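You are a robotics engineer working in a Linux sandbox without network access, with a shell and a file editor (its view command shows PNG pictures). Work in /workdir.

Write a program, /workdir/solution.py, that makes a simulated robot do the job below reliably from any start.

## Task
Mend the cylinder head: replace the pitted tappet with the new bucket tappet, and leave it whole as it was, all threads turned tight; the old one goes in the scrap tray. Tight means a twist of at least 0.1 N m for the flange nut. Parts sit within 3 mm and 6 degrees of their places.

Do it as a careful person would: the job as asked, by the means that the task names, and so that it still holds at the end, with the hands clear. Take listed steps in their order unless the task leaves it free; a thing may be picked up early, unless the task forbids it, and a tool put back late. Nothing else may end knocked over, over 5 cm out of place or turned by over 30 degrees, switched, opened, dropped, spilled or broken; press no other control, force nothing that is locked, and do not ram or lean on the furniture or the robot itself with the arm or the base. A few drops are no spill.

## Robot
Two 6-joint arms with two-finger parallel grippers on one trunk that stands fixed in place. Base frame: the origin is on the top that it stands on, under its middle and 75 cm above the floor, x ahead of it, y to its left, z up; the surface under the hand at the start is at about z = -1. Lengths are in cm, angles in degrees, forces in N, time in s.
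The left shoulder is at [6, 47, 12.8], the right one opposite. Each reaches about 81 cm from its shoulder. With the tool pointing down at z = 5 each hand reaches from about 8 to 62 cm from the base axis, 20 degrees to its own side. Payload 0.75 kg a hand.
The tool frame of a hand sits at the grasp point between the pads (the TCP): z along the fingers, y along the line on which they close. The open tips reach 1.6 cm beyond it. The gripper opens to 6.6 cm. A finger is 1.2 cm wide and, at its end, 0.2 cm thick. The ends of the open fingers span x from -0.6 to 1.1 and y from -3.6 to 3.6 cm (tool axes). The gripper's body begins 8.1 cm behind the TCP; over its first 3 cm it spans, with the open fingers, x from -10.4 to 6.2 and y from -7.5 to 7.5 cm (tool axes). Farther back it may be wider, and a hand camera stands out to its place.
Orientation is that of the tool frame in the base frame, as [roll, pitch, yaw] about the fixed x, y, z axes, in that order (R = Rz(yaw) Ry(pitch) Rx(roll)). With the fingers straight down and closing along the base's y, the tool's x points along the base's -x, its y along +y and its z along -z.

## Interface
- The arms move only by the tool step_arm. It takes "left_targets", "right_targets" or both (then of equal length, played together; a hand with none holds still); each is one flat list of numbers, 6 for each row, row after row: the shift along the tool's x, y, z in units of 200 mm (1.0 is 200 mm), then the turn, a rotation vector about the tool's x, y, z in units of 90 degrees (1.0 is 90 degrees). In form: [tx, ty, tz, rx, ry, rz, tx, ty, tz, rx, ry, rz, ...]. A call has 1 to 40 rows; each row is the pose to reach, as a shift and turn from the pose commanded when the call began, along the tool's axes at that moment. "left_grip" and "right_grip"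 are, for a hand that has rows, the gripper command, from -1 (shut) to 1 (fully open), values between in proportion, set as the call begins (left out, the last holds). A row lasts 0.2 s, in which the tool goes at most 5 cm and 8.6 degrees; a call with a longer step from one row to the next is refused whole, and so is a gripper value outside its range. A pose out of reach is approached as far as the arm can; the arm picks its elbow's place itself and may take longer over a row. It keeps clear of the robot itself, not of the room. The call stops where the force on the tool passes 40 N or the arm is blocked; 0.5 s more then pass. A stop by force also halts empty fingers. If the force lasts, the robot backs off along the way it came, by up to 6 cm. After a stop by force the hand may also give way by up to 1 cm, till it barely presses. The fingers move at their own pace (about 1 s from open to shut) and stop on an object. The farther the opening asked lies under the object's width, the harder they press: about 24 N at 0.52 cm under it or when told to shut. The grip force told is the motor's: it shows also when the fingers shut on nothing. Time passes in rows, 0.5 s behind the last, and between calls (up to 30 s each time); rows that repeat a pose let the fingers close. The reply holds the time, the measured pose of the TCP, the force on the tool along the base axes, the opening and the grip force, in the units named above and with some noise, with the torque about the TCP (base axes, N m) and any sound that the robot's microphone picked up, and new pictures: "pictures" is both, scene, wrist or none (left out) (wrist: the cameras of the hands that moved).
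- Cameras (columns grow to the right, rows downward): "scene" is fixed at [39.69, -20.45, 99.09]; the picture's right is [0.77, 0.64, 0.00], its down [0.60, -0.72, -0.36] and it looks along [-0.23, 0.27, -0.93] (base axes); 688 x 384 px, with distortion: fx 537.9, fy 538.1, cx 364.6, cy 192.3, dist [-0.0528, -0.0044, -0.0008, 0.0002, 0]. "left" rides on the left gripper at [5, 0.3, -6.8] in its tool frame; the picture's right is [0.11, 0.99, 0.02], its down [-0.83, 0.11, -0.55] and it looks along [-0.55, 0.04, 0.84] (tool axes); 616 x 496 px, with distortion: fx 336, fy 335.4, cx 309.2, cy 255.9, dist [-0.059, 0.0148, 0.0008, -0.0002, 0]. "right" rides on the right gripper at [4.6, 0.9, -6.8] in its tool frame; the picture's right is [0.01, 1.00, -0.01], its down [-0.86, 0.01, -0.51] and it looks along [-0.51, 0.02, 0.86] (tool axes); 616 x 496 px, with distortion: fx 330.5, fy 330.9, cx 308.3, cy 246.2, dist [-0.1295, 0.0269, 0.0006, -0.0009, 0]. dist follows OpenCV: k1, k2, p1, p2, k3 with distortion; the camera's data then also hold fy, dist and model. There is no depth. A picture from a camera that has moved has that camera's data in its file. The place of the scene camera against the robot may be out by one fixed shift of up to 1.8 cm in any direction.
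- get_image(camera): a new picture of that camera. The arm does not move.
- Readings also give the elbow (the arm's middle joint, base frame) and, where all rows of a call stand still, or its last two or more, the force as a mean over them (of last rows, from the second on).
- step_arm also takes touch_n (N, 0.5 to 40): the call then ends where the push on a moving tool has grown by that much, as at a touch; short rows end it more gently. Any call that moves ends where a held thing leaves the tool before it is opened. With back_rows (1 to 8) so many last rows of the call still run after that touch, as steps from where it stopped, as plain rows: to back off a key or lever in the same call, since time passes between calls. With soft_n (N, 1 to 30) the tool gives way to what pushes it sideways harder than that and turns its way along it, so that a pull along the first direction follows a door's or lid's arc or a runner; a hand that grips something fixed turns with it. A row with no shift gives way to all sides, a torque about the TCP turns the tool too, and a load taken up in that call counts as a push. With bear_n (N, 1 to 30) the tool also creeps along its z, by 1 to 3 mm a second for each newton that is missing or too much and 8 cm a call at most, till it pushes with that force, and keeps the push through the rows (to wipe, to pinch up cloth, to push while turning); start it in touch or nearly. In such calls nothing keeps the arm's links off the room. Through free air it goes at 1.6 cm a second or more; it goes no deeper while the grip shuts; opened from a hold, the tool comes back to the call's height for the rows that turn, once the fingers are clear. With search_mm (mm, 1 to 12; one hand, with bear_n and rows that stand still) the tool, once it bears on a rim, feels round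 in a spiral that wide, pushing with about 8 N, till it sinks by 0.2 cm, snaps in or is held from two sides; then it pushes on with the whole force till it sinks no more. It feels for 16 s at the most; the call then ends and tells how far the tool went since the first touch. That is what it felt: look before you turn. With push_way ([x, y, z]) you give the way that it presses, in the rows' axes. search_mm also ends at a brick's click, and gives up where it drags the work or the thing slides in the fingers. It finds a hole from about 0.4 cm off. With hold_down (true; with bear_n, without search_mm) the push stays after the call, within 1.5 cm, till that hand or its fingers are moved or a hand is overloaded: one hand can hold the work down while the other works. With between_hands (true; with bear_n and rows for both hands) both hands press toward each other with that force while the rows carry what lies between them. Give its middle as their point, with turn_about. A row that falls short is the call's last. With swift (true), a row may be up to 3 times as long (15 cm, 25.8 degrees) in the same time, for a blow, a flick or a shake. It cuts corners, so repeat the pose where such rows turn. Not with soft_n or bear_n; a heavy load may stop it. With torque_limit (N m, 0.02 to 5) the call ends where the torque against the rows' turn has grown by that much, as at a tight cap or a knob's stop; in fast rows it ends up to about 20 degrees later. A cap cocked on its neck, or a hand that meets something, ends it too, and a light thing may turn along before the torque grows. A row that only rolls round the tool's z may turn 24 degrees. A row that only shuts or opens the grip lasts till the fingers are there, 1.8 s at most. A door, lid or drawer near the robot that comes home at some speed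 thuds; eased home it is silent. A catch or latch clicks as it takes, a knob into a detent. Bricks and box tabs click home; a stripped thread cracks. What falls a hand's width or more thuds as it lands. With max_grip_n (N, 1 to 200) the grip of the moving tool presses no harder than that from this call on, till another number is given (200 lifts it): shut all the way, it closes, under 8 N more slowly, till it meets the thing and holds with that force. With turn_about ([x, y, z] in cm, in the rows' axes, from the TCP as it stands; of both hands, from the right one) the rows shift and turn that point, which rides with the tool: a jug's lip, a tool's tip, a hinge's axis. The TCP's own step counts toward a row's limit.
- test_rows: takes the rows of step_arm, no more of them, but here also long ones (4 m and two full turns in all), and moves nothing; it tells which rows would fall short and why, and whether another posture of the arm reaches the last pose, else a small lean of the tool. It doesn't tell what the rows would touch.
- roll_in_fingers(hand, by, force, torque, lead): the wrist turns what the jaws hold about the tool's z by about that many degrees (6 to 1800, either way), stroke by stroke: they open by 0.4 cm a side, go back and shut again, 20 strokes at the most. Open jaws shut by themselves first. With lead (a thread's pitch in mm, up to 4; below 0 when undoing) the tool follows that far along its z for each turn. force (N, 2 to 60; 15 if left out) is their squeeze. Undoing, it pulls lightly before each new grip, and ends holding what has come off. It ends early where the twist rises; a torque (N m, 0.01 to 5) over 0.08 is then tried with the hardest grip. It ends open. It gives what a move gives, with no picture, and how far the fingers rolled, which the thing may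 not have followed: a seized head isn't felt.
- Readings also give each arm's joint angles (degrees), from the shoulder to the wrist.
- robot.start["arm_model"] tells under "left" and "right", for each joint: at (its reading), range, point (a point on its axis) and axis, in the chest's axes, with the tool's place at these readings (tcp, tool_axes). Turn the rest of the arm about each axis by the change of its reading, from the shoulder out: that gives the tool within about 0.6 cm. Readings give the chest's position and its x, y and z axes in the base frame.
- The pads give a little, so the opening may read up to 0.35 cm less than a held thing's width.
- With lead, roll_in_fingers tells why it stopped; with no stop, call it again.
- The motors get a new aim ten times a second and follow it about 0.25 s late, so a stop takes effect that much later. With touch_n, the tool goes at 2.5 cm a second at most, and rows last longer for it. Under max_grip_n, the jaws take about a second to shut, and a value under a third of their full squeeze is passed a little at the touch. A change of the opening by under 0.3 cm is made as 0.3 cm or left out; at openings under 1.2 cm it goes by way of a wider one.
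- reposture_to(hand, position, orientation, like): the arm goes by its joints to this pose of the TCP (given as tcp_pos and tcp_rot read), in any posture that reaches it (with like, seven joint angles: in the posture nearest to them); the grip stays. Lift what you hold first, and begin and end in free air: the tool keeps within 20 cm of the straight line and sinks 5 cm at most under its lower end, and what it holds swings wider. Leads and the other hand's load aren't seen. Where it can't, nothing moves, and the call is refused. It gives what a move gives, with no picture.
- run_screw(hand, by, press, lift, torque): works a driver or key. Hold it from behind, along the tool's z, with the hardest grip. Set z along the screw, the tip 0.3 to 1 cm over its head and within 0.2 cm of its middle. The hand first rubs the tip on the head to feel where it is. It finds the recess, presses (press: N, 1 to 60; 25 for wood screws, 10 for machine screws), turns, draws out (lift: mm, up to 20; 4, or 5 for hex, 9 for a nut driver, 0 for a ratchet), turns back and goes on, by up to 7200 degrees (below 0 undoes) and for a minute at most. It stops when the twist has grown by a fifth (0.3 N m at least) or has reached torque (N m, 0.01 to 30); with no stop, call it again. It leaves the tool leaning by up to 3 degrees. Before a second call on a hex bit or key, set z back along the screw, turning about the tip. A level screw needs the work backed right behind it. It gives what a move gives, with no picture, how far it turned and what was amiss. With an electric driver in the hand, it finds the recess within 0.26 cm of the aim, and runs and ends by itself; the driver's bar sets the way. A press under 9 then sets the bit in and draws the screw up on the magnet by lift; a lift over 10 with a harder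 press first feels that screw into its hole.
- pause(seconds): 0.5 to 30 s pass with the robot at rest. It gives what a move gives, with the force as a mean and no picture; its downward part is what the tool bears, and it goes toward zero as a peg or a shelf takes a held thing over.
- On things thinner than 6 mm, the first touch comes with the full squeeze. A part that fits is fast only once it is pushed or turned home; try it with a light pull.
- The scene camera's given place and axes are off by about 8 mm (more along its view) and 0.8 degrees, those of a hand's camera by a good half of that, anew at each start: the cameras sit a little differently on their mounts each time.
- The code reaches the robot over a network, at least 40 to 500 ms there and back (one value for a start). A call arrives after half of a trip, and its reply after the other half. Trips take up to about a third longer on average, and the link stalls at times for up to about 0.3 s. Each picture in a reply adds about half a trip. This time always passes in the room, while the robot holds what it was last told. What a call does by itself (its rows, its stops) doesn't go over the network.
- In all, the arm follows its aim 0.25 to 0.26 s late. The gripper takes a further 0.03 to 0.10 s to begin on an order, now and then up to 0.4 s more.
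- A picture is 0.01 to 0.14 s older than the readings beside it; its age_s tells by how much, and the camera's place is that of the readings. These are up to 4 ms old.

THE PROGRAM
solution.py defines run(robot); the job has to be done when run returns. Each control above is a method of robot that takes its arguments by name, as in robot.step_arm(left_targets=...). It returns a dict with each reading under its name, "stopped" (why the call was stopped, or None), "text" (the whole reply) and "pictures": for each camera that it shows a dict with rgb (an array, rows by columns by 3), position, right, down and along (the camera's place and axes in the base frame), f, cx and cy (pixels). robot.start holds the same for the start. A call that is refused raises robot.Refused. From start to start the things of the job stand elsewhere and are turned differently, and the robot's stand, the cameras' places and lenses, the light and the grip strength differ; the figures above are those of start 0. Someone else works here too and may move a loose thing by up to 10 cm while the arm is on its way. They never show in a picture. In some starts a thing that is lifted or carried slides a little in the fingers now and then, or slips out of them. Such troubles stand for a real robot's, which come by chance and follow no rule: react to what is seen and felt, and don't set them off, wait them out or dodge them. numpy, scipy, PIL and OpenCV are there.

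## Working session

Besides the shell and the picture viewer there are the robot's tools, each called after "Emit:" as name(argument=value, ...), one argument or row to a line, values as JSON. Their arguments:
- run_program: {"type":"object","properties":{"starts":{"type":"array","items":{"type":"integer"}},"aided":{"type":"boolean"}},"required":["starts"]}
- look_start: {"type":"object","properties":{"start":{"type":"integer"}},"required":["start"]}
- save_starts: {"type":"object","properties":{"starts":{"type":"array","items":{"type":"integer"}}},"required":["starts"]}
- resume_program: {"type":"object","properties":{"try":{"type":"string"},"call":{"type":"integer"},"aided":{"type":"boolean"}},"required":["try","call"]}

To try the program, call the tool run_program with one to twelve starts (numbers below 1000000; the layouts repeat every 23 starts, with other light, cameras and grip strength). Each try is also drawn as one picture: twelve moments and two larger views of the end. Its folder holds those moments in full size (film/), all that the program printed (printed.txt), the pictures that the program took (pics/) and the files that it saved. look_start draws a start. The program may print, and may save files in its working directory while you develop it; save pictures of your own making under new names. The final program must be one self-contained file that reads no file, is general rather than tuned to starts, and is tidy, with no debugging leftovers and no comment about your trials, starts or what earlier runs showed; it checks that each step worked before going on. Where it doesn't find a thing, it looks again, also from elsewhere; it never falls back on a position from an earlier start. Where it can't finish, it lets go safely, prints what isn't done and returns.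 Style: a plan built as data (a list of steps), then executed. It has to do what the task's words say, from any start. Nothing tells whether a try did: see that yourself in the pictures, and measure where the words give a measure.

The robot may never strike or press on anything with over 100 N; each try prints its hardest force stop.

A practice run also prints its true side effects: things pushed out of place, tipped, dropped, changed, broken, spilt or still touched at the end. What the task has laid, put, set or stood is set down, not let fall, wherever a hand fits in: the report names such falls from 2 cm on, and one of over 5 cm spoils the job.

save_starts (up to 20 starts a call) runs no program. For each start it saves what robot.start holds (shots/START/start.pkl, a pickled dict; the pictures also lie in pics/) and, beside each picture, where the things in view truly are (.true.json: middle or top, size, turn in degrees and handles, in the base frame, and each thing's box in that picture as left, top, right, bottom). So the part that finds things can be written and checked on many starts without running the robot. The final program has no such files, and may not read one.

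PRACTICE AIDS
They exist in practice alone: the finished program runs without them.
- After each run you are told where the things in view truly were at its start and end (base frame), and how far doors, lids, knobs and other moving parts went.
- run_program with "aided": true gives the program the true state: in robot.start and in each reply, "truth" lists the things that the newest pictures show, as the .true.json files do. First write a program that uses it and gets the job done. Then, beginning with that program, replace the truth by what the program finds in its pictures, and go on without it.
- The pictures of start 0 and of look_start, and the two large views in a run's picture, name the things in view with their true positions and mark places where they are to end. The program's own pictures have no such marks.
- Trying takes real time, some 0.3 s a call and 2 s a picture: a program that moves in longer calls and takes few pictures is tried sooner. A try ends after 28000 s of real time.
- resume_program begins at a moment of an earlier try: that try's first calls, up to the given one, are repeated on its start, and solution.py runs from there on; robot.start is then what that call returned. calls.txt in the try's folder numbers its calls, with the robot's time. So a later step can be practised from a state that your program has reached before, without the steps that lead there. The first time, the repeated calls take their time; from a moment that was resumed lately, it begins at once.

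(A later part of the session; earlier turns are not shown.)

```bash
cd /workdir && cat src/60_job* src/10_geometry*
```

```text
# ---------------------------------------------------------------------------------------------------- getting about

class Workplace:
    """What is known of the bench, and how the hands see it and get about over it."""

    def __init__(self, robot):
        self.arms = [Arm(robot, "right"), Arm(robot, "left")]
        self.head = self.bench = self.calibration = self.busy = None
        self.views, self.parts, self.stops = [], {}, []

    @staticmethod
    def home(arm):
        return frame([24, 36 * arm.sign, 28], down())

    def start_afresh(self):
        """Forget where hands were stopped and grips missed; what was in the way may be gone by now."""
        self.stops.clear()
        for part in self.parts.values():
            part.misses.clear()

    def nearest_arm(self, point):
        return min(self.arms, key=lambda arm: norm(arm.base - point))

    def look(self, arm):
        """The hand's present view, with the arm's pose corrected by the holes that it shows."""
        if arm.view is None:
            arm.stay(look=True)
        view, arm.fix = arm.view, np.eye(4)
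        view.head = self.head
        arm.place_view(view)
        seen, pixels = match_holes(view, self.head, 0.8) if self.head.covers(arm.position, 2) else ([], [])
        if len(seen):
            holes, tool = self.head.at(HOLES[seen]), view.tool
            change = adjust(lambda v: (view.project(holes, tool @ nudge(v) @ arm.eye) - pixels).ravel() / 0.25,
                            [0.08] * 3 + [0.12] * 3, rounds=2)
            arm.fix = tool @ nudge(change) @ inv(tool)
            arm.place_view(view, arm.fix)
            trace("  look", arm.side, seen, change)
        trace_view(view)
        return view

    def look_past(self, arm):
        """The hand's present view without what it holds."""
        view = self.look(arm)
        if arm.load:
            view.cover(carry(view.tool @ arm.in_hand, arm.load.shape.points))
            view.covered = cv2.dilate(view.covered, np.ones((15, 15)))
        return view

    def glance(self, arm, pose):
        arm.move(pose, look=True)
        self.views.append(arm.view)
        return arm.view

    def find_head(self, arm):
        spots = (17, 5, 0), (15, 0, 0), (12, 4, 0), (22, 8, 20), (14, 12, -20), (25, 2, 0), (17, 6, 50), (17, 6, -50)
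        for (height, lean), (x, y, yaw) in product(((26, 12), (29, 0)), spots):
            self.glance(arm, frame([x, y * arm.sign, height], down(yaw * arm.sign, lean)))
            head = spot_head([view for view in self.views if view.arm is arm], DECK_HEIGHT - 0.5)
            if head:
                return head
        raise Trouble("the cylinder head was not found")

    def calibrate(self, arm):
        """Look over an arm's side of the bench, then at the head from all sides."""
        for x, y, yaw, lean in ((28, 40, 0, 5), (24, 27, 0, 22), (14, 25, 0, 22), (4, 25, 0, 22), (8, 21, -140, 0),
                                (16, 18, 0, 12)):
            self.glance(arm, frame([x, y * arm.sign, 29], down(yaw * arm.sign, lean)))
        rough = self.find_head(arm)
        self.calibration = self.calibration or Calibration(rough)
        self.calibration.sightings.append((arm.view, *match_holes(arm.view, rough, 2.0)))
        self.calibration.add_arm(arm, [view for view in self.views if view.arm is arm])
        self.head = self.calibration.solve()
        for along, across, height, yaw in ((4, 3, 12, 0), (3, 0, 14, 80), (3, 1, 13, 35), (0, 1, 13, -35),
                                           (1, 0, 14, -80), (9, 2, 11, 0)):
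            spot = self.head.position + [across, along * arm.sign, height]
            reach = (spot - arm.base) * FLAT
            view = self.glance(arm, frame(spot - unit(reach) * max(0, norm(reach) - 50), down(yaw * arm.sign)))
            self.calibration.sightings.append((view, *match_holes(view, self.head, 1.6)))
            self.head = self.calibration.solve()
        arm.move(frame(arm.position + 4 * UP, down()))
        arm.move(self.home(arm))
        for view in self.views:
            view.arm.place_view(view)

    def clearance(self, points, spare=None):
        """How far points are from the fixed things and from the parts that rest somewhere."""
        return np.min([self.bench.distance(points)] + [part.distance(points) for part in self.parts.values()
                                                       if part is not spare and part.state not in (HELD, LOST)], axis=0)

    def risks(self, arm, poses, opening, margin=0.0, spare=None):
        """For each pose, the risk from known things (1 at a touch or a limit of the arm) and from unseen ones."""
        points = hand_points(opening)
        body = np.nonzero(points[:, 2] < -5)[0]
        wanted = margin + 0.15 + 0.08 * (TIP - points[:, 2])
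        barred = sum(0.5 * (norm((poses - stop)[:, :3] * [6, 6, 6, 1], axis=(1, 2)) < 8) for stop in self.stops)
        if arm.load and margin:
            load = carry(arm.in_hand, arm.load.shape.points[::len(arm.load.shape.points) // 60])
            points, wanted = np.r_[points, load], np.r_[wanted, margin * (0.65 + 0.14 * norm(load, axis=1))]
            over_leaflet = self.bench.leaflet_gap(np.minimum(carry_each(poses, load), [np.inf, np.inf, 16])) < 2
            barred = barred + 0.3 * over_leaflet.any(axis=1)
        points = carry_each(poses, points)
        gaps = [self.clearance(points, spare)]
        gaps += [rod_distance(points, other.base * FLAT, other.base, 7.5) for other in self.arms]
        gaps += [rod_distance(points, *carry(self.home(other), [[0, 0, -9], [0, 0, -20]]), 10)
                 for other in self.arms if other is not arm]
        near = np.maximum(0, 1 - np.min(gaps, axis=0) / wanted).max(axis=1)
        unseen = np.minimum(self.bench.doubt(points) / 4, 1)
        low = np.clip(np.minimum(3 * unseen, self.head.bench + 5.5 - points[..., 2]), 0, 1)[:, body].max(axis=1)
        return (arm.chain.strain(poses) + near ** 2 + barred,
                0.4 * unseen.mean(axis=1) + 0.12 * unseen.max(axis=1) + 0.9 * low)

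    def costs(self, arm, poses, opening, margin=0.0, spare=None):
        """The risks of poses, with the strain of rising from them."""
        return sum(self.risks(arm, poses, opening, margin, spare)) + 0.4 * arm.chain.strain(frame(6 * UP) @ poses)

    def cheapest(self, arm, choices, opening, extra=0.0, margin=0.0, spare=None):
        """The least sum of a choice's cost and its extra, and which choice has it; a choice is a pose or several."""
        def summed(measure, chosen):
            return measure(chosen.reshape(-1, 4, 4)).reshape(len(chosen), -1).sum(axis=1)

        extra = np.broadcast_to(extra, len(choices))
        least = extra + summed(arm.chain.strain, choices)
        order, best = np.argsort(least), (np.inf, 0)
        for batch in np.array_split(order, len(order) // 100 + 1)[:25]:
            if least[batch[0]] >= best[0]:
                break
            costs = extra[batch] + summed(lambda poses: self.costs(arm, poses, opening, margin, spare), choices[batch])
            best = min(best, (costs.min(), batch[costs.argmin()]))
        return best

    def route(self, arm, start, goal, opening):
        """The cost and the poses of the lowest clear way between two poses: up, round the shoulder, down."""
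        if norm((goal - start)[:2, 3]) < 0.7 and askew(goal, start) < 6:
            return 0.0, straight(start, goal, 2.0)
        floor, best = min(start[2, 3], goal[2, 3]), (np.inf, [])
        for effort, rise, pull in sorted((0.006 * rise + 0.004 * pull, rise, pull)
                                         for rise in (0, 1.5, *range(3, 28, 2)) for pull in (0, 5, 10, 16)):
            if effort >= best[0]:
                break
            level = arm.arc(start, goal, floor + rise, pull)
            up, descent = straight(start, level[0], 2.0)[:-1], straight(level[-1], goal, 2.0)
            known, unseen = self.risks(arm, np.array(up + level + descent), opening, 1.6)
            cost = effort + known[len(up):-len(descent)].max() + 0.15 * unseen.sum()
            best = min(best, (cost, up + level[:1] + level + level[-1:] + descent), key=lambda way: way[0])
        return best

    def way_to(self, arm, goal, opening):
        """The route to a pose and its cost; by way of the hand's home where that is clearly safer."""
        cost, way = self.route(arm, arm.pose, goal, opening)
        if cost > 0.5:
            first, out = self.route(arm, arm.pose, self.home(arm), opening)
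            second, back = self.route(arm, self.home(arm), goal, opening)
            if first + second < cost - 0.1:
                return first + second, out + back
        return cost, way

    def travel(self, arm, goal, grip=None, look=False):
        """Bring a hand to a pose in free air, after the other hand has made way."""
        if self.busy not in (None, arm):
            self.travel(self.busy, self.home(self.busy))
        self.busy = arm
        if not self.head.covers(goal[:3, 3], 2):
            arm.fix = np.eye(4)
        for _ in range(3):
            _, way = self.way_to(arm, goal, max(arm.opening, grip or 0))
            trace("  route", arm.side, goal[:3, 3], yaw_of(goal), "cost", _, "top", max(p[2, 3] for p in way), len(way)) if _ else None
            stopped = arm.follow(way, grip=grip, look=look)["stopped"]
            miss = goal[:3, 3] - arm.position
            if norm(miss) < 1.5:
                return
            trace("  SHORT", miss, stopped)
            if stopped or miss[2] < -1 and arm.push > 24:
                self.stops.append(arm.pose)
                arm.move(shifted(arm.pose, 2 * UP + unit((arm.base - arm.position) * FLAT)))
                if norm(miss[:2]) < 5:
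                    break
        self.stops.append(goal)
        raise Trouble(f"the {arm.side} hand does not get where it should")

    def look_at(self, arm, point, distance, across=None):
        """A view of a point from that far, from above or slantwise along a level direction; None if out of reach."""
        sight = arm.eye[:3, 3] + distance * arm.eye[:3, :3] @ unit(np.array([0, -0.48 if arm.load else -0.25, 1]))
        poses = np.array([frame(point - down(yaw, lean) @ sight, down(yaw, lean))
                          for yaw in range(0, 360, 20) for lean in (20, 10, 0, -12, -24)])
        eyes = (poses @ arm.eye)[:, :3, 3]
        rays = unit(eyes - point)
        roll = between(poses[:, :3, 1], arm.pose[:3, 1])
        extra = 0.3 * (1 - rays[:, 2]) + 2.0 * self.head.hides(point, eyes) + 0.0003 * roll
        if across is not None:
            screened = self.clearance(point + np.arange(1.5, 6, 0.5)[:, None, None] * rays).min(axis=0) < 0.3
            extra += np.abs(0.65 - np.abs(rays @ across)) + 0.6 * screened
        cost, index = self.cheapest(arm, poses, OPEN, extra, margin=1.0)
        if cost > 1.8 or self.way_to(arm, poses[index], OPEN)[0] > 1.0:
            return None
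        self.travel(arm, poses[index], grip=None if arm.load else OPEN, look=True)
        return self.look_past(arm)


"""Replace the pitted tappet of a cylinder head.

The holes in the head's deck and the fingertips, both seen by the hand cameras, tell where the hands truly are.
Lengths are in cm, angles in degrees unless they are joint vectors (radians), poses are 4 x 4 matrices.
"""
from contextlib import suppress
from dataclasses import dataclass
from functools import partial
from itertools import combinations, permutations, product

import cv2
import numpy as np
from numpy.linalg import inv, norm
from scipy import ndimage, special
from scipy.spatial.transform import Rotation


class Trouble(Exception):
    """A step did not have the effect it should have."""


MISHAPS = (Trouble, ArithmeticError, LookupError, ValueError, cv2.error)
FITTED, UNSEATED, HELD, LOOSE, LOST = "fitted", "unseated", "held", "loose", "lost"


# ---------------------------------------------------------------------------------------------------- geometry

UP = np.array([0.0, 0.0, 1.0])
FLAT = np.array([1.0, 1.0, 0.0])


def rotation(vector):
    return cv2.Rodrigues(np.asarray(vector, float))[0]


def rotation_vector(matrix):
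    return Rotation.from_matrix(matrix).as_rotvec()


def turn(axis, degrees):
    return rotation(np.eye(3)["xyz".index(axis)] * np.radians(degrees))


def frame(position=(0, 0, 0), axes=np.eye(3)):
    pose = np.eye(4)
    pose[:3, :3], pose[:3, 3] = axes, position
    return pose


def nudge(values):
    """The pose made of a shift and a rotation vector in degrees."""
    return frame(values[:3], rotation(np.radians(values[3:])))


def shifted(pose, shift):
    return frame(pose[:3, 3] + shift, pose[:3, :3])


def down(yaw=0.0, lean=0.0):
    """Tool axes with the fingers down; a positive lean brings the camera over the fingertips."""
    return turn("z", yaw) @ np.diag([-1.0, 1.0, -1.0]) @ turn("y", lean)


def carry(pose, points):
    return np.asarray(points, float) @ pose[:3, :3].T + pose[:3, 3]


def carry_each(poses, points):
    return np.einsum("nij,kj->nki", poses[:, :3, :3], points) + poses[:, None, :3, 3]


def unit(vectors):
    return vectors / (norm(vectors, axis=-1, keepdims=True) + 1e-12)


def wrap(degrees, period=360.0):
    return (degrees + period / 2) % period - period / 2


def bearing(vector):
    return np.degrees(np.arctan2(vector[1], vector[0]))


def yaw_of(pose):
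    return wrap(bearing(pose[:3, 1]) - 90)


def between(a, b):
    """The angle between unit vectors."""
    return np.degrees(np.arccos(np.clip((a * b).sum(axis=-1), -1, 1)))


def tilt_of(pose):
    return between(pose[..., :3, 2], UP)


def fallen(pose):
    return tilt_of(pose) > 45


def on_its_side(pose):
    return 45 < tilt_of(pose) < 135


def askew(a, b):
    return np.degrees(norm(rotation_vector(a[:3, :3] @ b[:3, :3].T)))


def straight(start, goal, pace=3.0):
    """Poses in even steps on the straight way to a goal."""
    shift, twist = goal[:3, 3] - start[:3, 3], rotation_vector(goal[:3, :3] @ start[:3, :3].T)
    count = int(max(norm(shift) / pace, askew(start, goal) / 6)) + 1
    return [frame(start[:3, 3] + part * shift, rotation(part * twist) @ start[:3, :3])
            for part in np.linspace(0, 1, count + 1)[1:]]


def circle(count):
    angles = np.arange(count) * 2 * np.pi / count
    return np.c_[np.cos(angles), np.sin(angles), np.zeros(count)]


def grid(*ranges):
    return np.stack(np.meshgrid(*ranges, indexing="ij"), axis=-1).astype(float)


def block_distance(points, block):
    beyond = np.abs(points[..., :2] - block[:2]) - block[2:4]
    aside = norm(np.maximum(beyond, 0), axis=-1) + np.minimum(beyond.max(axis=-1), 0) - block[4]
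    above = points[..., 2] - block[5]
    return np.hypot(np.maximum(aside, 0), np.maximum(above, 0)) + np.minimum(np.maximum(aside, above), 0)


def rod_distance(points, start, end, radius):
    way = np.subtract(end, start)
    part = np.clip((points - start) @ way / (way @ way), 0, 1)
    return norm(points - start - part[..., None] * way, axis=-1) - radius


def adjust(residuals, spread, start=None, rounds=6):
    """Robust Gauss-Newton fit. Residuals are in units of their noise; each value has a zero-mean prior."""
    spread = np.asarray(spread, float)
    values = np.zeros(len(spread)) if start is None else np.array(start, float)
    for _ in range(rounds):
        errors = residuals(values)
        slopes = np.array([(residuals(values + step) - errors) / 1e-4 for step in 1e-4 * np.eye(len(values))])
        weight = np.ones(len(errors))
        for _ in range(8):
            normal = (slopes * weight) @ slopes.T + np.diag(spread ** -2)
            change = -np.linalg.solve(normal, slopes @ (weight * errors) + values / spread ** 2)
            weight = 1 / (1 + ((errors + change @ slopes) / 2) ** 2)
        values = values + change
        if np.abs(change).max() < 2e-3:
            break
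    return values
```

```bash
cd /workdir && cat src/70_hands*
```

```text
# ---------------------------------------------------------------------------------------------------- handling

AROUND = np.r_[np.zeros((1, 3)), 11 * circle(5), 24 * circle(8)]


def count_near(spot, others):
    return sum(norm((spot - other)[:2]) < 1.5 for other in others)


class Hands(Workplace):
    """Finding, taking, carrying and seating parts."""
    CLEAR_MATCH = 0.5

    def match(self, view, part, poses, reach):
        """The pose of a resting part, within reach of the given ones, that agrees best with a view, and how well."""
        steps = np.arange(-reach, reach + 0.01, 0.15)
        pose = best_match(view, part.shape, poses, grid(steps, steps, [0]).reshape(-1, 3))
        rocking = [5, 0.5] if part.kind is SHAFT else [0.01, 0.01]
        swivel = 10 if len(part.swivelled(pose)) > 1 else 0.01
        pose, score = fit_shape(view, part.shape, pose, [1, 1, 0.05, *rocking, swivel], turn("z", yaw_of(pose)))
        mirrors_bench = part.kind is TAPPET and on_its_side(pose)
        return pose, score + 0.06 * mirrors_bench

    def sight(self, view, part, reach):
        """Tells whether a view shows a resting part about where it is thought to be, and notes its exact pose."""
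        pose, score = self.match(view, part, part.swivelled(part.pose), reach)
        trace_part("  sight", self, view, part, pose, "score", score, "moved", pose[:3, 3] - part.position)
        seen = score > self.CLEAR_MATCH - 0.08 * fallen(pose)
        part.pose, part.state = (pose, LOOSE) if seen else (part.pose, LOST)
        return seen

    def match_seated(self, view, part):
        """The pose of a part in or straight over its place, and how well it agrees; the deeper, the less its play."""
        steps, play = np.arange(-1.2, 1.21, 0.15), 0.1 if part.round else 0.28
        shifts = grid(steps, steps, np.arange(0, part.kind.entry + 0.1, 0.15)).reshape(-1, 3)
        shifts = shifts[norm(shifts * FLAT, axis=1) < play * (1 + 3 * (shifts[:, 2] / part.kind.entry) ** 2)]
        turns = range(0, 60, 10) if part.kind is NUT else [0]
        pose = best_match(view, part.shape, [part.home @ frame(axes=turn("z", yaw)) for yaw in turns], shifts,
                          0.03 * norm(shifts * (FLAT / play + UP), axis=1))
        return fit_shape(view, part.shape, pose, [0.05, 0.05, 0.3, 2, 1, 2], self.head.axes)

    @staticmethod
    def match_lodged(view, part):
        """The pose of a tappet or the camshaft that rests awry on its place, and how well it agrees."""
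        if part.kind not in (TAPPET, SHAFT):
            return None, 0.0
        pose, score = fit_shape(view, part.shape, best_match(view, part.shape, *part.lodgings()), [0.05] * 3 + [10] * 3)
        return pose, score * (tilt_of(pose) > 14 or part.kind is SHAFT and norm((pose - part.home)[:3, 3]) > 0.6)

    def check_seated(self, view, part):
        """See whether a part is in its place, rests just over it, is lodged on it or is not there."""
        pose, score = self.match_seated(view, part)
        lodged, rival = self.match_lodged(view, part)
        trace_part("  seated", self, view, part, pose, "score", score, "lodged", rival)
        if rival > max(score, self.CLEAR_MATCH) + 0.04:
            part.pose, part.state = lodged, LOOSE
        elif score < self.CLEAR_MATCH - 0.05 or pose[2, 3] < part.home[2, 3] - 0.3:
            part.state = LOST
        elif part.kind is NUT or norm((pose - part.home)[:3, 3]) < 0.3 and askew(pose, part.home) < 6:
            part.pose, part.state = part.home, FITTED
        else:
            part.pose, part.state = pose, UNSEATED

    def look_at_place(self, arm, part):
        """A slantwise view, in which a part differs from the bore or the pedestal under it."""
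        return self.look_at(arm, part.home[:3, 3], 15, self.head.axes[:, 1])

    def without_others(self, view, part):
        """A view without the leaflet, the head's fixed features and the other parts."""
        if view:
            if self.bench.leaflet:
                view.cover(np.r_[self.bench.leaflet.corners(), self.bench.leaflet.page(30)])
            for x, y, length, width, rounding, top in HEAD_BLOCKS[1:]:
                corners = grid([-1, 1], [-1, 1], [top, -DECK_HEIGHT * (top < 0)]).reshape(-1, 3)
                corners = self.head.at(corners * [length + rounding, width + rounding, 1] + [x, y, 0])
                view.cover(corners[~self.head.hides(corners, view.pose[:3, 3])])
            for other in self.parts.values():
                if other is not part and other.state != LOST:
                    view.cover(carry(other.pose, other.shape.points))
        return view

    def candidates(self, views, part, rests, middle, reach):
        """The spots of the bench and the deck on which the views suggest that a part lies, best first."""
        steps = [np.arange(-limit, limit, 0.3) for limit in np.broadcast_to(reach, 2)]
        found = search(views, part.shape, [pose for rest in rests for pose in part.lying(*rest)],
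                       self.bench.floor(grid(steps[0] + middle[0], steps[1] + middle[1], [0])[:, :, 0]),
                       partial(self.bench.promise, part), 0.6 * (len(views) > 1))
        taken = [other.position for other in self.parts.values() if other.state == LOOSE]
        spots = []
        for _, pose in found:
            spot = self.bench.floor(carry(pose, part.waist))
            if count_near(spot, taken + spots) == 0 and count_near(spot, part.misses) < 2:
                spots.append(spot)
                trace("  candidate", part.name, _, spot, tilt_of(pose)) if len(spots) < 4 else None
        return spots

    def flange_seen(self, views, pose):
        """How clearly views show the flange of a camshaft that has this pose."""
        flange, shifts = flange_shape(self.head.size), grid([-0.2, 0, 0.2], [-0.2, 0, 0.2], [0]).reshape(-1, 3)
        return sum(edge_scores(view, view.edge_maps(2), flange, pose, shifts).max() ** 2 for view in views if view)

    def right_way_round(self, pose, view):
        """The camshaft's lobes look alike either way round, so look at both its ends."""
        poses = [pose, pose @ frame(axes=turn("z", 180))]
        ends = [carry(each, self.head.size * FLANGE) for each in poses]
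        views = [view] + [self.look_at(self.nearest_arm(end), end, 20) for end in ends]
        return max(poses, key=partial(self.flange_seen, views))

    def recognise(self, part, spot):
        """Look at a spot from above and from the side; tells whether the part lies there, and notes on which face."""
        arm, distance = self.nearest_arm(spot), 15 + 0.7 * part.kind.block[0]
        above = self.without_others(self.look_at(arm, spot + UP, distance) or self.look_at(arm, spot + UP, 26), part)
        if above is None:
            return False
        guesses = [self.match(above, part, frame(spot) @ poses, 1.5) for rest in part.kind.rests
                   for poses in np.array_split(part.lying(*rest), 2) if len(poses)]
        pose, score = max(guesses, key=lambda guess: guess[1])
        trace_part("  recognise", self, above, part, pose, "scores", [(round(tilt_of(p)), round(s, 2)) for p, s in guesses])
        if score < self.CLEAR_MATCH - 0.08:
            return False
        across = unit(np.cross(pose[:3, 0 if part.kind is SHAFT else 1], UP))
        aside = self.without_others(self.look_at(arm, carry(pose, part.waist), distance, across), part) or above
        verdicts = []
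        for first, score in guesses:
            pose, again = self.match(aside, part, part.swivelled(first), 0.6)
            evidence = sum(len(part.shape.seen(pose, view)[0]) * (value - 0.4)
                           for view, value in ((above, score), (aside, again)))
            verdicts.append((evidence * (1 + 0.08 * pose[:3, 2] @ part.pose[:3, 2]), (score + again) / 2, pose))
        evidence, score, pose = max(verdicts, key=lambda verdict: verdict[0])
        trace_part("  verdict", self, aside, part, pose, "scores", [(round(tilt_of(p)), round(e), round(s, 2)) for e, s, p in verdicts])
        if score > self.CLEAR_MATCH and evidence > 15:
            part.pose, part.state = self.right_way_round(pose, above) if part.kind is SHAFT else pose, LOOSE
        return part.state == LOOSE

    def recognise_among(self, part, spots):
        for spot in spots:
            if self.recognise(part, spot):
                return

    def find(self, part):
        """Look for a lost part in its place if it fell near that, then around where it was; tells if it is found."""
        origin = part.position if part.last_held is None else part.last_held
        if part.state == LOST and part.home is not None and count_near(part.home[:3, 3], part.misses) < 2:
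            if norm(origin[:2] - part.home[:2, 3]) < 12 and origin[2] > self.head.position[2]:
                view = self.look_at_place(self.nearest_arm(origin), part)
                if view:
                    self.check_seated(view, part)
        elsewhere = [part.position] * int(norm((part.position - origin)[:2]) > 6)
        for point in self.bench.floor(np.array([*elsewhere, *(origin + AROUND)])):
            if part.state == LOST and (self.head.covers(point) or self.bench.openness(point[None])[0] > 0.25):
                view = self.without_others(self.look_at(self.nearest_arm(point), point + UP, 27), part)
                if view:
                    self.recognise_among(part, self.candidates([view], part, part.kind.rests, point, 18)[:2])
        return part.state != LOST

    def check_hold(self, arm):
        """See how the part lies in the fingers now."""
        part, view = arm.load, self.look(arm)
        view.covered = np.zeros_like(view.covered)
        last, axes = view.tool @ arm.in_hand, view.tool[:3, :3]
        pad = view.tool @ frame(PAD)
        slides = grid(np.arange(-0.9, 0.91, 0.15), [0], np.arange(-0.6, 1.21, 0.15)).reshape(-1, 3)
        fits = [fit_shape(view, part.shape, last, [0.1, 0.05, 0.05, 1, 1.5, 1], axes)]
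        for tilts in np.array_split(np.arange(-30, 31, 2 if part.kind is SHAFT else 6), 3):
            slid = best_match(view, part.shape, [pad @ frame(axes=turn("y", tilt)) @ inv(pad) @ last for tilt in tilts],
                              slides @ axes.T, 0.002 * np.abs(tilts)[:, None] + 0.08 * norm(slides, axis=1))
            fits.append(fit_shape(view, part.shape, slid, [0.2, 0.05, 0.1, 1, 3, 1], axes))
        maps = view.edge_maps(0)
        odds = [np.log1p(explained(view, maps, part.shape, pose)) - 0.008 * askew(pose, last) for pose, _ in fits]
        pose, score = fits[np.argmax(np.add(odds, [0.1, 0, 0, 0]))]
        trace_part("  hold", self, view, part, pose, "score", score, "slid", axes.T @ (pose - last)[:3, 3], np.degrees(axes.T @ rotation_vector(pose[:3, :3] @ last[:3, :3].T)))
        if score > self.CLEAR_MATCH - 0.08:
            arm.in_hand = inv(view.tool) @ pose
        part.pose = view.tool @ arm.in_hand

    def holder(self, part):
        return next((arm for arm in self.arms if arm.load is part), None)

    def close_on(self, arm, part, goal):
        """Lower the fingers and shut them; on the camshaft, right beside a lobe, which keeps its heavy end up."""
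        arm.move(goal, 0.4)
        arm.settle(goal, 0.13, 0.18, 3)
        if part.kind is SHAFT:
            arm.stay(grip=SHAFT.width * part.size + 0.3)
            arm.settle(shifted(goal, 0.18 * part.pose[:3, 0]), 0.08, 0.2, 3)
        arm.stay(grip=0, look=True)
        self.look(arm)
        widths = sorted([part.kind.width * part.size, part.span(inv(part.pose) @ goal)])
        slack = 0.3 + 0.25 * fallen(part.pose)
        if not widths[0] - slack < arm.opening + 0.1 < widths[1] + slack:
            trace("  opening", arm.opening)
            self.let_go(arm, part)
            part.note_miss()
            raise Trouble(f"the fingers did not close on the {part.name}")
        self.note_load(arm, part)

    def note_load(self, arm, part):
        """The pads have drawn the part to the middle and square to them."""
        in_hand = inv(arm.pose) @ part.pose
        facing = np.abs(in_hand[1, :3]) > 0.7
        faces = [0, 1, 1] if part.kind is SHAFT else facing if part.kind is CAP or facing[2] else FLAT
        normal = in_hand[:3, :3] @ unit(in_hand[1, :3] * faces)
        axes = rotation(np.cross(normal, [0, 1, 0])) @ in_hand[:3, :3]
        arm.in_hand = frame(carry(in_hand, part.waist) * [1, 0, 1], axes) @ frame(-part.waist)
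        if part.kind is NUT and not fallen(part.pose):
            arm.in_hand = arm.in_hand @ frame(axes=turn("z", wrap(yaw_of(inv(arm.in_hand)), 60)))
        arm.load, arm.held_width = part, min(arm.opening, part.kind.width * part.size)
        part.state, part.dropped = HELD, False
        self.check_hold(arm)

    def let_go(self, arm, part):
        """Ease the push, open the fingers and rise."""
        arm.load = None
        arm.move(arm.pose)
        arm.stay(grip=max(part.kind.opening, arm.opening + 0.6))
        arm.move(raised(arm.pose, 3.5), 1.0, look=True)
        return self.look(arm)

    def fitting_costs(self, arm, part):
        """The holds with which a part can be taken from its place or put there, their leans and their costs."""
        holds, leans = part.holds(part.kind.lean)
        return holds, leans, 0.01 * np.abs(leans) + self.costs(arm, part.home @ holds, part.kind.opening, spare=part)

    def take_out(self, part, preferred):
        """Grip a part in its place on the head and lift it clear."""
        choices = {arm: self.fitting_costs(arm, part) for arm in self.arms}
        arm = min(self.arms, key=lambda arm: choices[arm][2].min() + 0.3 * (arm is not preferred))
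        holds, _, costs = choices[arm]
        goal = part.pose @ holds[costs.argmin()]
        trace(" take_out", part.name, arm.side, "cost", costs.min(), "yaw", yaw_of(goal), "lean", between(goal[:3, 2], -UP))
        above = shifted(goal, (part.kind.depth + part.kind.block[3] + 0.7) * UP)
        self.travel(arm, shifted(above, max(0, self.head.at(0, 0, 8.2)[2] - above[2, 3]) * UP), part.kind.opening, True)
        self.look(arm)
        if arm.position[2] > above[2, 3] + 1.5:
            arm.settle(frame([*goal[:2, 3], arm.position[2]], goal[:3, :3]), 0.2, 1.0)
            arm.move(above, 1.0, look=True)
            self.look(arm)
        arm.settle(above, 0.12, 0.3)
        self.close_on(arm, part, goal)
        arm.move(shifted(arm.pose, (part.kind.entry + 1.2) * UP), 0.3, look=True)
        self.check_hold(arm)

    def pick(self, arm, part, hold):
        """Pick a part off the bench; False if it turns out to lie otherwise than was thought."""
        low = part.kind.depth + part.kind.block[3] / 2 + 0.8 + fallen(part.pose)
        for height, reach in ((4.0, 1.5), (low, 0.45)):
            before = part.pose
            self.travel(arm, raised(part.pose @ hold, height), part.opening(hold), True)
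            if not self.sight(self.look(arm), part, reach):
                raise Trouble(f"the {part.name} is no longer where it was")
            cost_before, cost = self.costs(arm, np.array([before, part.pose]) @ hold, part.opening(hold), spare=part)
            if cost > cost_before + 0.3 or askew(part.pose, before) > 15 and not part.round:
                return False
        goal = part.pose @ hold
        arm.settle(raised(goal, low), 0.1, 0.3)
        self.close_on(arm, part, goal)
        arm.move(shifted(arm.pose, 2 * UP), 0.7)
        return True

    def fetch(self, part, holds, extras, limit):
        """Pick up a loose part in the easiest way, given each arm's extra costs; None if no way is easy enough."""
        opening = min(map(part.opening, holds))
        for _ in range(3):
            cost, index, arm = min(((*self.cheapest(arm, part.pose @ holds, opening, extra, spare=part), arm)
                                    for arm, extra in extras.items()), key=lambda choice: choice[0])
            trace(" fetch", part.name, arm.side, "cost", cost, "yaw", yaw_of(part.pose @ holds[index]), "lean", between(holds[index][:3, 2], -UP))
            if cost > limit:
                return None
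            if self.pick(arm, part, holds[index]):
                return arm
        raise Trouble(f"the {part.name} does not stay as it was seen")

    def take_anyhow(self, part, preferred):
        """Get a part into a hand; over one that has fallen, the hand leans toward its top if there is room for that."""
        holds = part.waist_holds() if fallen(part.pose) else part.holds(part.steepest)[0]
        slants = tilt_of(holds).max() - tilt_of(holds)
        skew = np.maximum(0, [part.span(hold) - part.kind.width * part.size - 0.4 for hold in holds])
        extra = 0.008 * slants + 0.8 * fallen(part.pose) * (slants > 3) + skew
        detours = {arm: 0.3 * (arm is not preferred) for arm in self.arms}
        arm = self.holder(part) or self.fetch(part, holds, {arm: extra + detours[arm] for arm in self.arms}, 2.8)
        if arm is None and part.kind is CAP:
            arm = self.fetch(part, part.cross_holds(), detours, 2.8)
        if arm is None:
            part.note_miss()
            raise Trouble(f"the {part.name} lies out of reach")
        return arm

    def room_for(self, part, poses):
        """How much bare bench is left round a part in each pose, and how far it is from the edge or something large."""
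        centres, radius = part.footprint()
        points = self.bench.floor(carry_each(poses, centres))
        room, edge = self.bench.room(points)
        for other in self.parts.values():
            if other.state == LOOSE:
                room = np.minimum(room, other.distance(points))
        return room.min(axis=1) - radius, edge.min(axis=1)

    @staticmethod
    def landing(arm):
        """The axes in which the held part is let go of, to tip onto the most upright face that a lean allows."""
        axes, lean = down(arm.yaw) @ arm.in_hand[:3, :3], arm.load.steepest
        slant, tilts = tilt_of(axes), [tilt for tilt, _ in arm.load.kind.rests]
        rest = next((tilt for tilt in tilts if slant < tilt + 2.1 * lean), tilts[-1])
        return rotation(unit(np.cross(axes[:, 2], UP)) * np.radians(min(slant - rest, lean + 2))) @ axes

    def free_place(self, arm, taker):
        """A pose for the held part on bare bench, where the given arm can take it again."""
        part, landing = arm.load, self.landing(arm)
        spots = self.bench.cells[::2, ::2][self.bench.bare[::2, ::2]]
        turns = np.arange(-180, 180, 15 if part.kind is SHAFT else 30)
        places = np.array([frame(spot) for spot in spots])[:, None] @ [frame(axes=turn("z", angle)) for angle in turns]
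        places = places.reshape(-1, 4, 4)
        poses = places @ part.laid(np.zeros(3), landing)
        room, edge = self.room_for(part, poses)
        detour = sum(norm(places[:, :2, 3] - near[:2], axis=1) for near in (self.head.position, arm.position))
        extra = (0.06 * np.maximum(0, 3.5 - room) ** 2 + 0.025 * np.maximum(0, 10 - edge) + 9 * (room < 0.8)
                 + 0.0025 * detour + 0.0003 * np.resize(np.abs(turns), len(poses)))
        if taker is arm:
            extra += 0.015 * np.maximum(0, 14 - np.abs(places[:, 1, 3]))
        else:
            extra += taker.chain.strain(np.array([pad_at(spot + UP, bearing(spot - taker.base), -part.kind.lean / 2)
                                                  for spot in spots])).repeat(len(turns))
        tools = [poses @ inv(arm.in_hand)]
        if fallen(landing):
            toward_top = rotation(unit(np.cross(UP, landing[:, 2])) * np.radians(part.steepest))
            tools.append(places @ frame(2 * UP, toward_top @ down(yaw_of(landing @ arm.in_hand[:3, :3].T))))
        cost, index = self.cheapest(arm, np.stack(tools, axis=1), part.kind.opening, extra)
        trace(" free_place", part.name, poses[index][:3, 3], yaw_of(poses[index]), "tilt", tilt_of(landing), "room", room[index], "cost", cost)
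        if cost > 9:
            raise Trouble(f"there is no room for the {part.name} on the bench")
        return poses[index]

    def press(self, arm, goal, pace=0.25, look=False):
        """Push down a little beyond a pose; tells how far above it the tool stays."""
        arm.move(shifted(goal, -0.45 * UP), pace, pressing=True, look=look)
        trace("  press", arm.position - goal[:3, 3], arm.reading("contact_force"), arm.reply["stopped"])
        return arm.position[2] - goal[2, 3]

    def set_down(self, arm, pose):
        """Lower the held part until it stands, and let go; tells whether it is then seen there."""
        part = arm.load
        goal = pose @ inv(arm.in_hand)
        self.travel(arm, shifted(goal, UP))
        unloaded = arm.push
        for lower in np.arange(0, 1.3, 0.3):
            if self.press(arm, shifted(goal, -lower * UP)) > -0.22 or arm.push > max(unloaded, 5) + 8:
                break
        part.state = LOST
        view = self.let_go(arm, part)
        if tilt_of(pose) > 8:
            return self.recognise(part, self.bench.floor(carry(part.pose, part.waist)))
        part.pose = frame(part.position, turn("z", yaw_of(part.pose)))
        return self.sight(view, part, 0.9)

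    def park(self, arm, taker):
        """Stand the held part on a free place, after a look that the place is still free."""
        part = arm.load
        for _ in range(5):
            pose, in_hand = self.free_place(arm, taker), arm.in_hand
            self.travel(arm, shifted(pose @ inv(in_hand), 6 * UP), look=True)
            self.check_hold(arm)
            self.bench.revise(self.look_past(arm))
            if self.room_for(part, pose[None])[0][0] > 0.5 and askew(in_hand, arm.in_hand) < 6:
                break
        if not self.set_down(arm, pose):
            raise Trouble(f"the {part.name} does not stand where it was put")

    def set_right(self, part):
        """Bring a part that has fallen onto the bench and upright, by a quarter turn with each grip."""
        for _ in range(6):
            arm = self.holder(part)
            if not (arm and fallen(down() @ arm.in_hand[:3, :3])
                    or part.state == LOOSE and (fallen(part.pose) or self.head.covers(part.position))):
                return
            arm = self.take_anyhow(part, self.nearest_arm(part.position))
            self.park(arm, arm)
        raise Trouble(f"the {part.name} does not come to stand upright")

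    def fitting_pose(self, arm):
        """The pose in which the held part is best put in its place, and its cost; a round part goes in at any turn."""
        part = arm.load
        turns = range(0, 360, 15) if part.round else [0]
        poses = np.array([part.home @ frame(axes=turn("z", angle)) for angle in turns])
        cost, index = self.cheapest(arm, poses @ inv(arm.in_hand), part.kind.opening)
        return poses[index], cost

    def holds_well(self, arm):
        kind = arm.load.kind
        return (between(arm.in_hand[2, :3], -UP) < kind.lean + 9
                and abs(arm.in_hand[0, 3] - kind.aside) < 0.4 + kind.aside and self.fitting_pose(arm)[1] < 1.7)

    def take_for_fitting(self, part, arms):
        """Get a part into a hand as it must be held to go in its place, by way of a better place if need be."""
        taker, extras = self.nearest_arm(part.home[:3, 3]), {}
        if self.holder(part) in arms and self.holds_well(self.holder(part)):
            return self.holder(part)
        for arm in arms:
            holds, leans, costs = self.fitting_costs(arm, part)
            extras[arm] = np.array([costs[leans == lean].min() for lean in leans]) if part.round else costs
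        for limit in (0.8, 1.3, 1.7):
            arm = not self.holder(part) and self.fetch(part, holds, extras, limit)
            if arm:
                return arm
            self.park(self.take_anyhow(part, taker), taker)
        raise Trouble(f"the {part.name} cannot be gripped for fitting")

    def hover(self, arm, pose, within, aside=np.zeros(3)):
        """Bring the held part to just above its pose on the head; aside keeps it off a neighbour on its way down."""
        part = arm.load
        low = shifted(pose, (part.kind.entry * part.size + 0.5) * UP)
        high = shifted(pose, (self.head.at(0, 0, STUD_TOP + 1.5)[2] + part.height - pose[2, 3]) * UP + aside)
        if norm((part.pose - pose)[:2, 3]) > 0.7 or askew(part.pose, pose) > 6:
            self.travel(arm, high @ inv(arm.in_hand), look=True)
            self.check_hold(arm)
            if not self.holds_well(arm):
                raise Trouble(f"the {part.name} has turned in the fingers")
            arm.settle(high @ inv(arm.in_hand), 0.2, 0.6)
        arm.move(shifted(low, aside / 2) @ inv(arm.in_hand), 0.8, look=True)
        self.check_hold(arm)
        arm.settle(low @ inv(arm.in_hand), within, 0.25, 8)
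        trace("  hover", part.name, (part.pose - low)[:3, 3], askew(part.pose, low))

    def seat(self, arm, aside):
        """Lower the held part into its place, feeling for the way in where it does not go by itself."""
        part, pose = arm.load, self.fitting_pose(arm)[0]
        entry = part.kind.entry * part.size
        for attempt in range(5):
            self.hover(arm, pose, 0.06, aside * (attempt == 0))
            goal = pose @ inv(arm.in_hand)
            if self.press(arm, shifted(goal, (entry - 0.6) * UP), 0.2) > 0.05:
                arm.stay(2, bear_n=6, search_mm=3)
                trace("  searched", arm.position - goal[:3, 3], arm.reply["stopped"])
                if arm.position[2] - goal[2, 3] > entry - 0.55:
                    continue
            for height in np.arange(0, entry - 0.6, 0.8)[::-1]:
                if height < arm.position[2] - goal[2, 3] and self.press(arm, shifted(goal, height * UP)) > 0.25:
                    break
            self.check_hold(arm)
            if part.position[2] - pose[2, 3] < min(0.8, entry - 0.65):
                part.state = LOST
                view = self.let_go(arm, part)
                self.check_seated(part.kind is TAPPET and self.look_at_place(arm, part) or view, part)
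                return
        arm.move(shifted(arm.pose, (entry + 1) * UP), 0.5)
        self.park(arm, arm)
```

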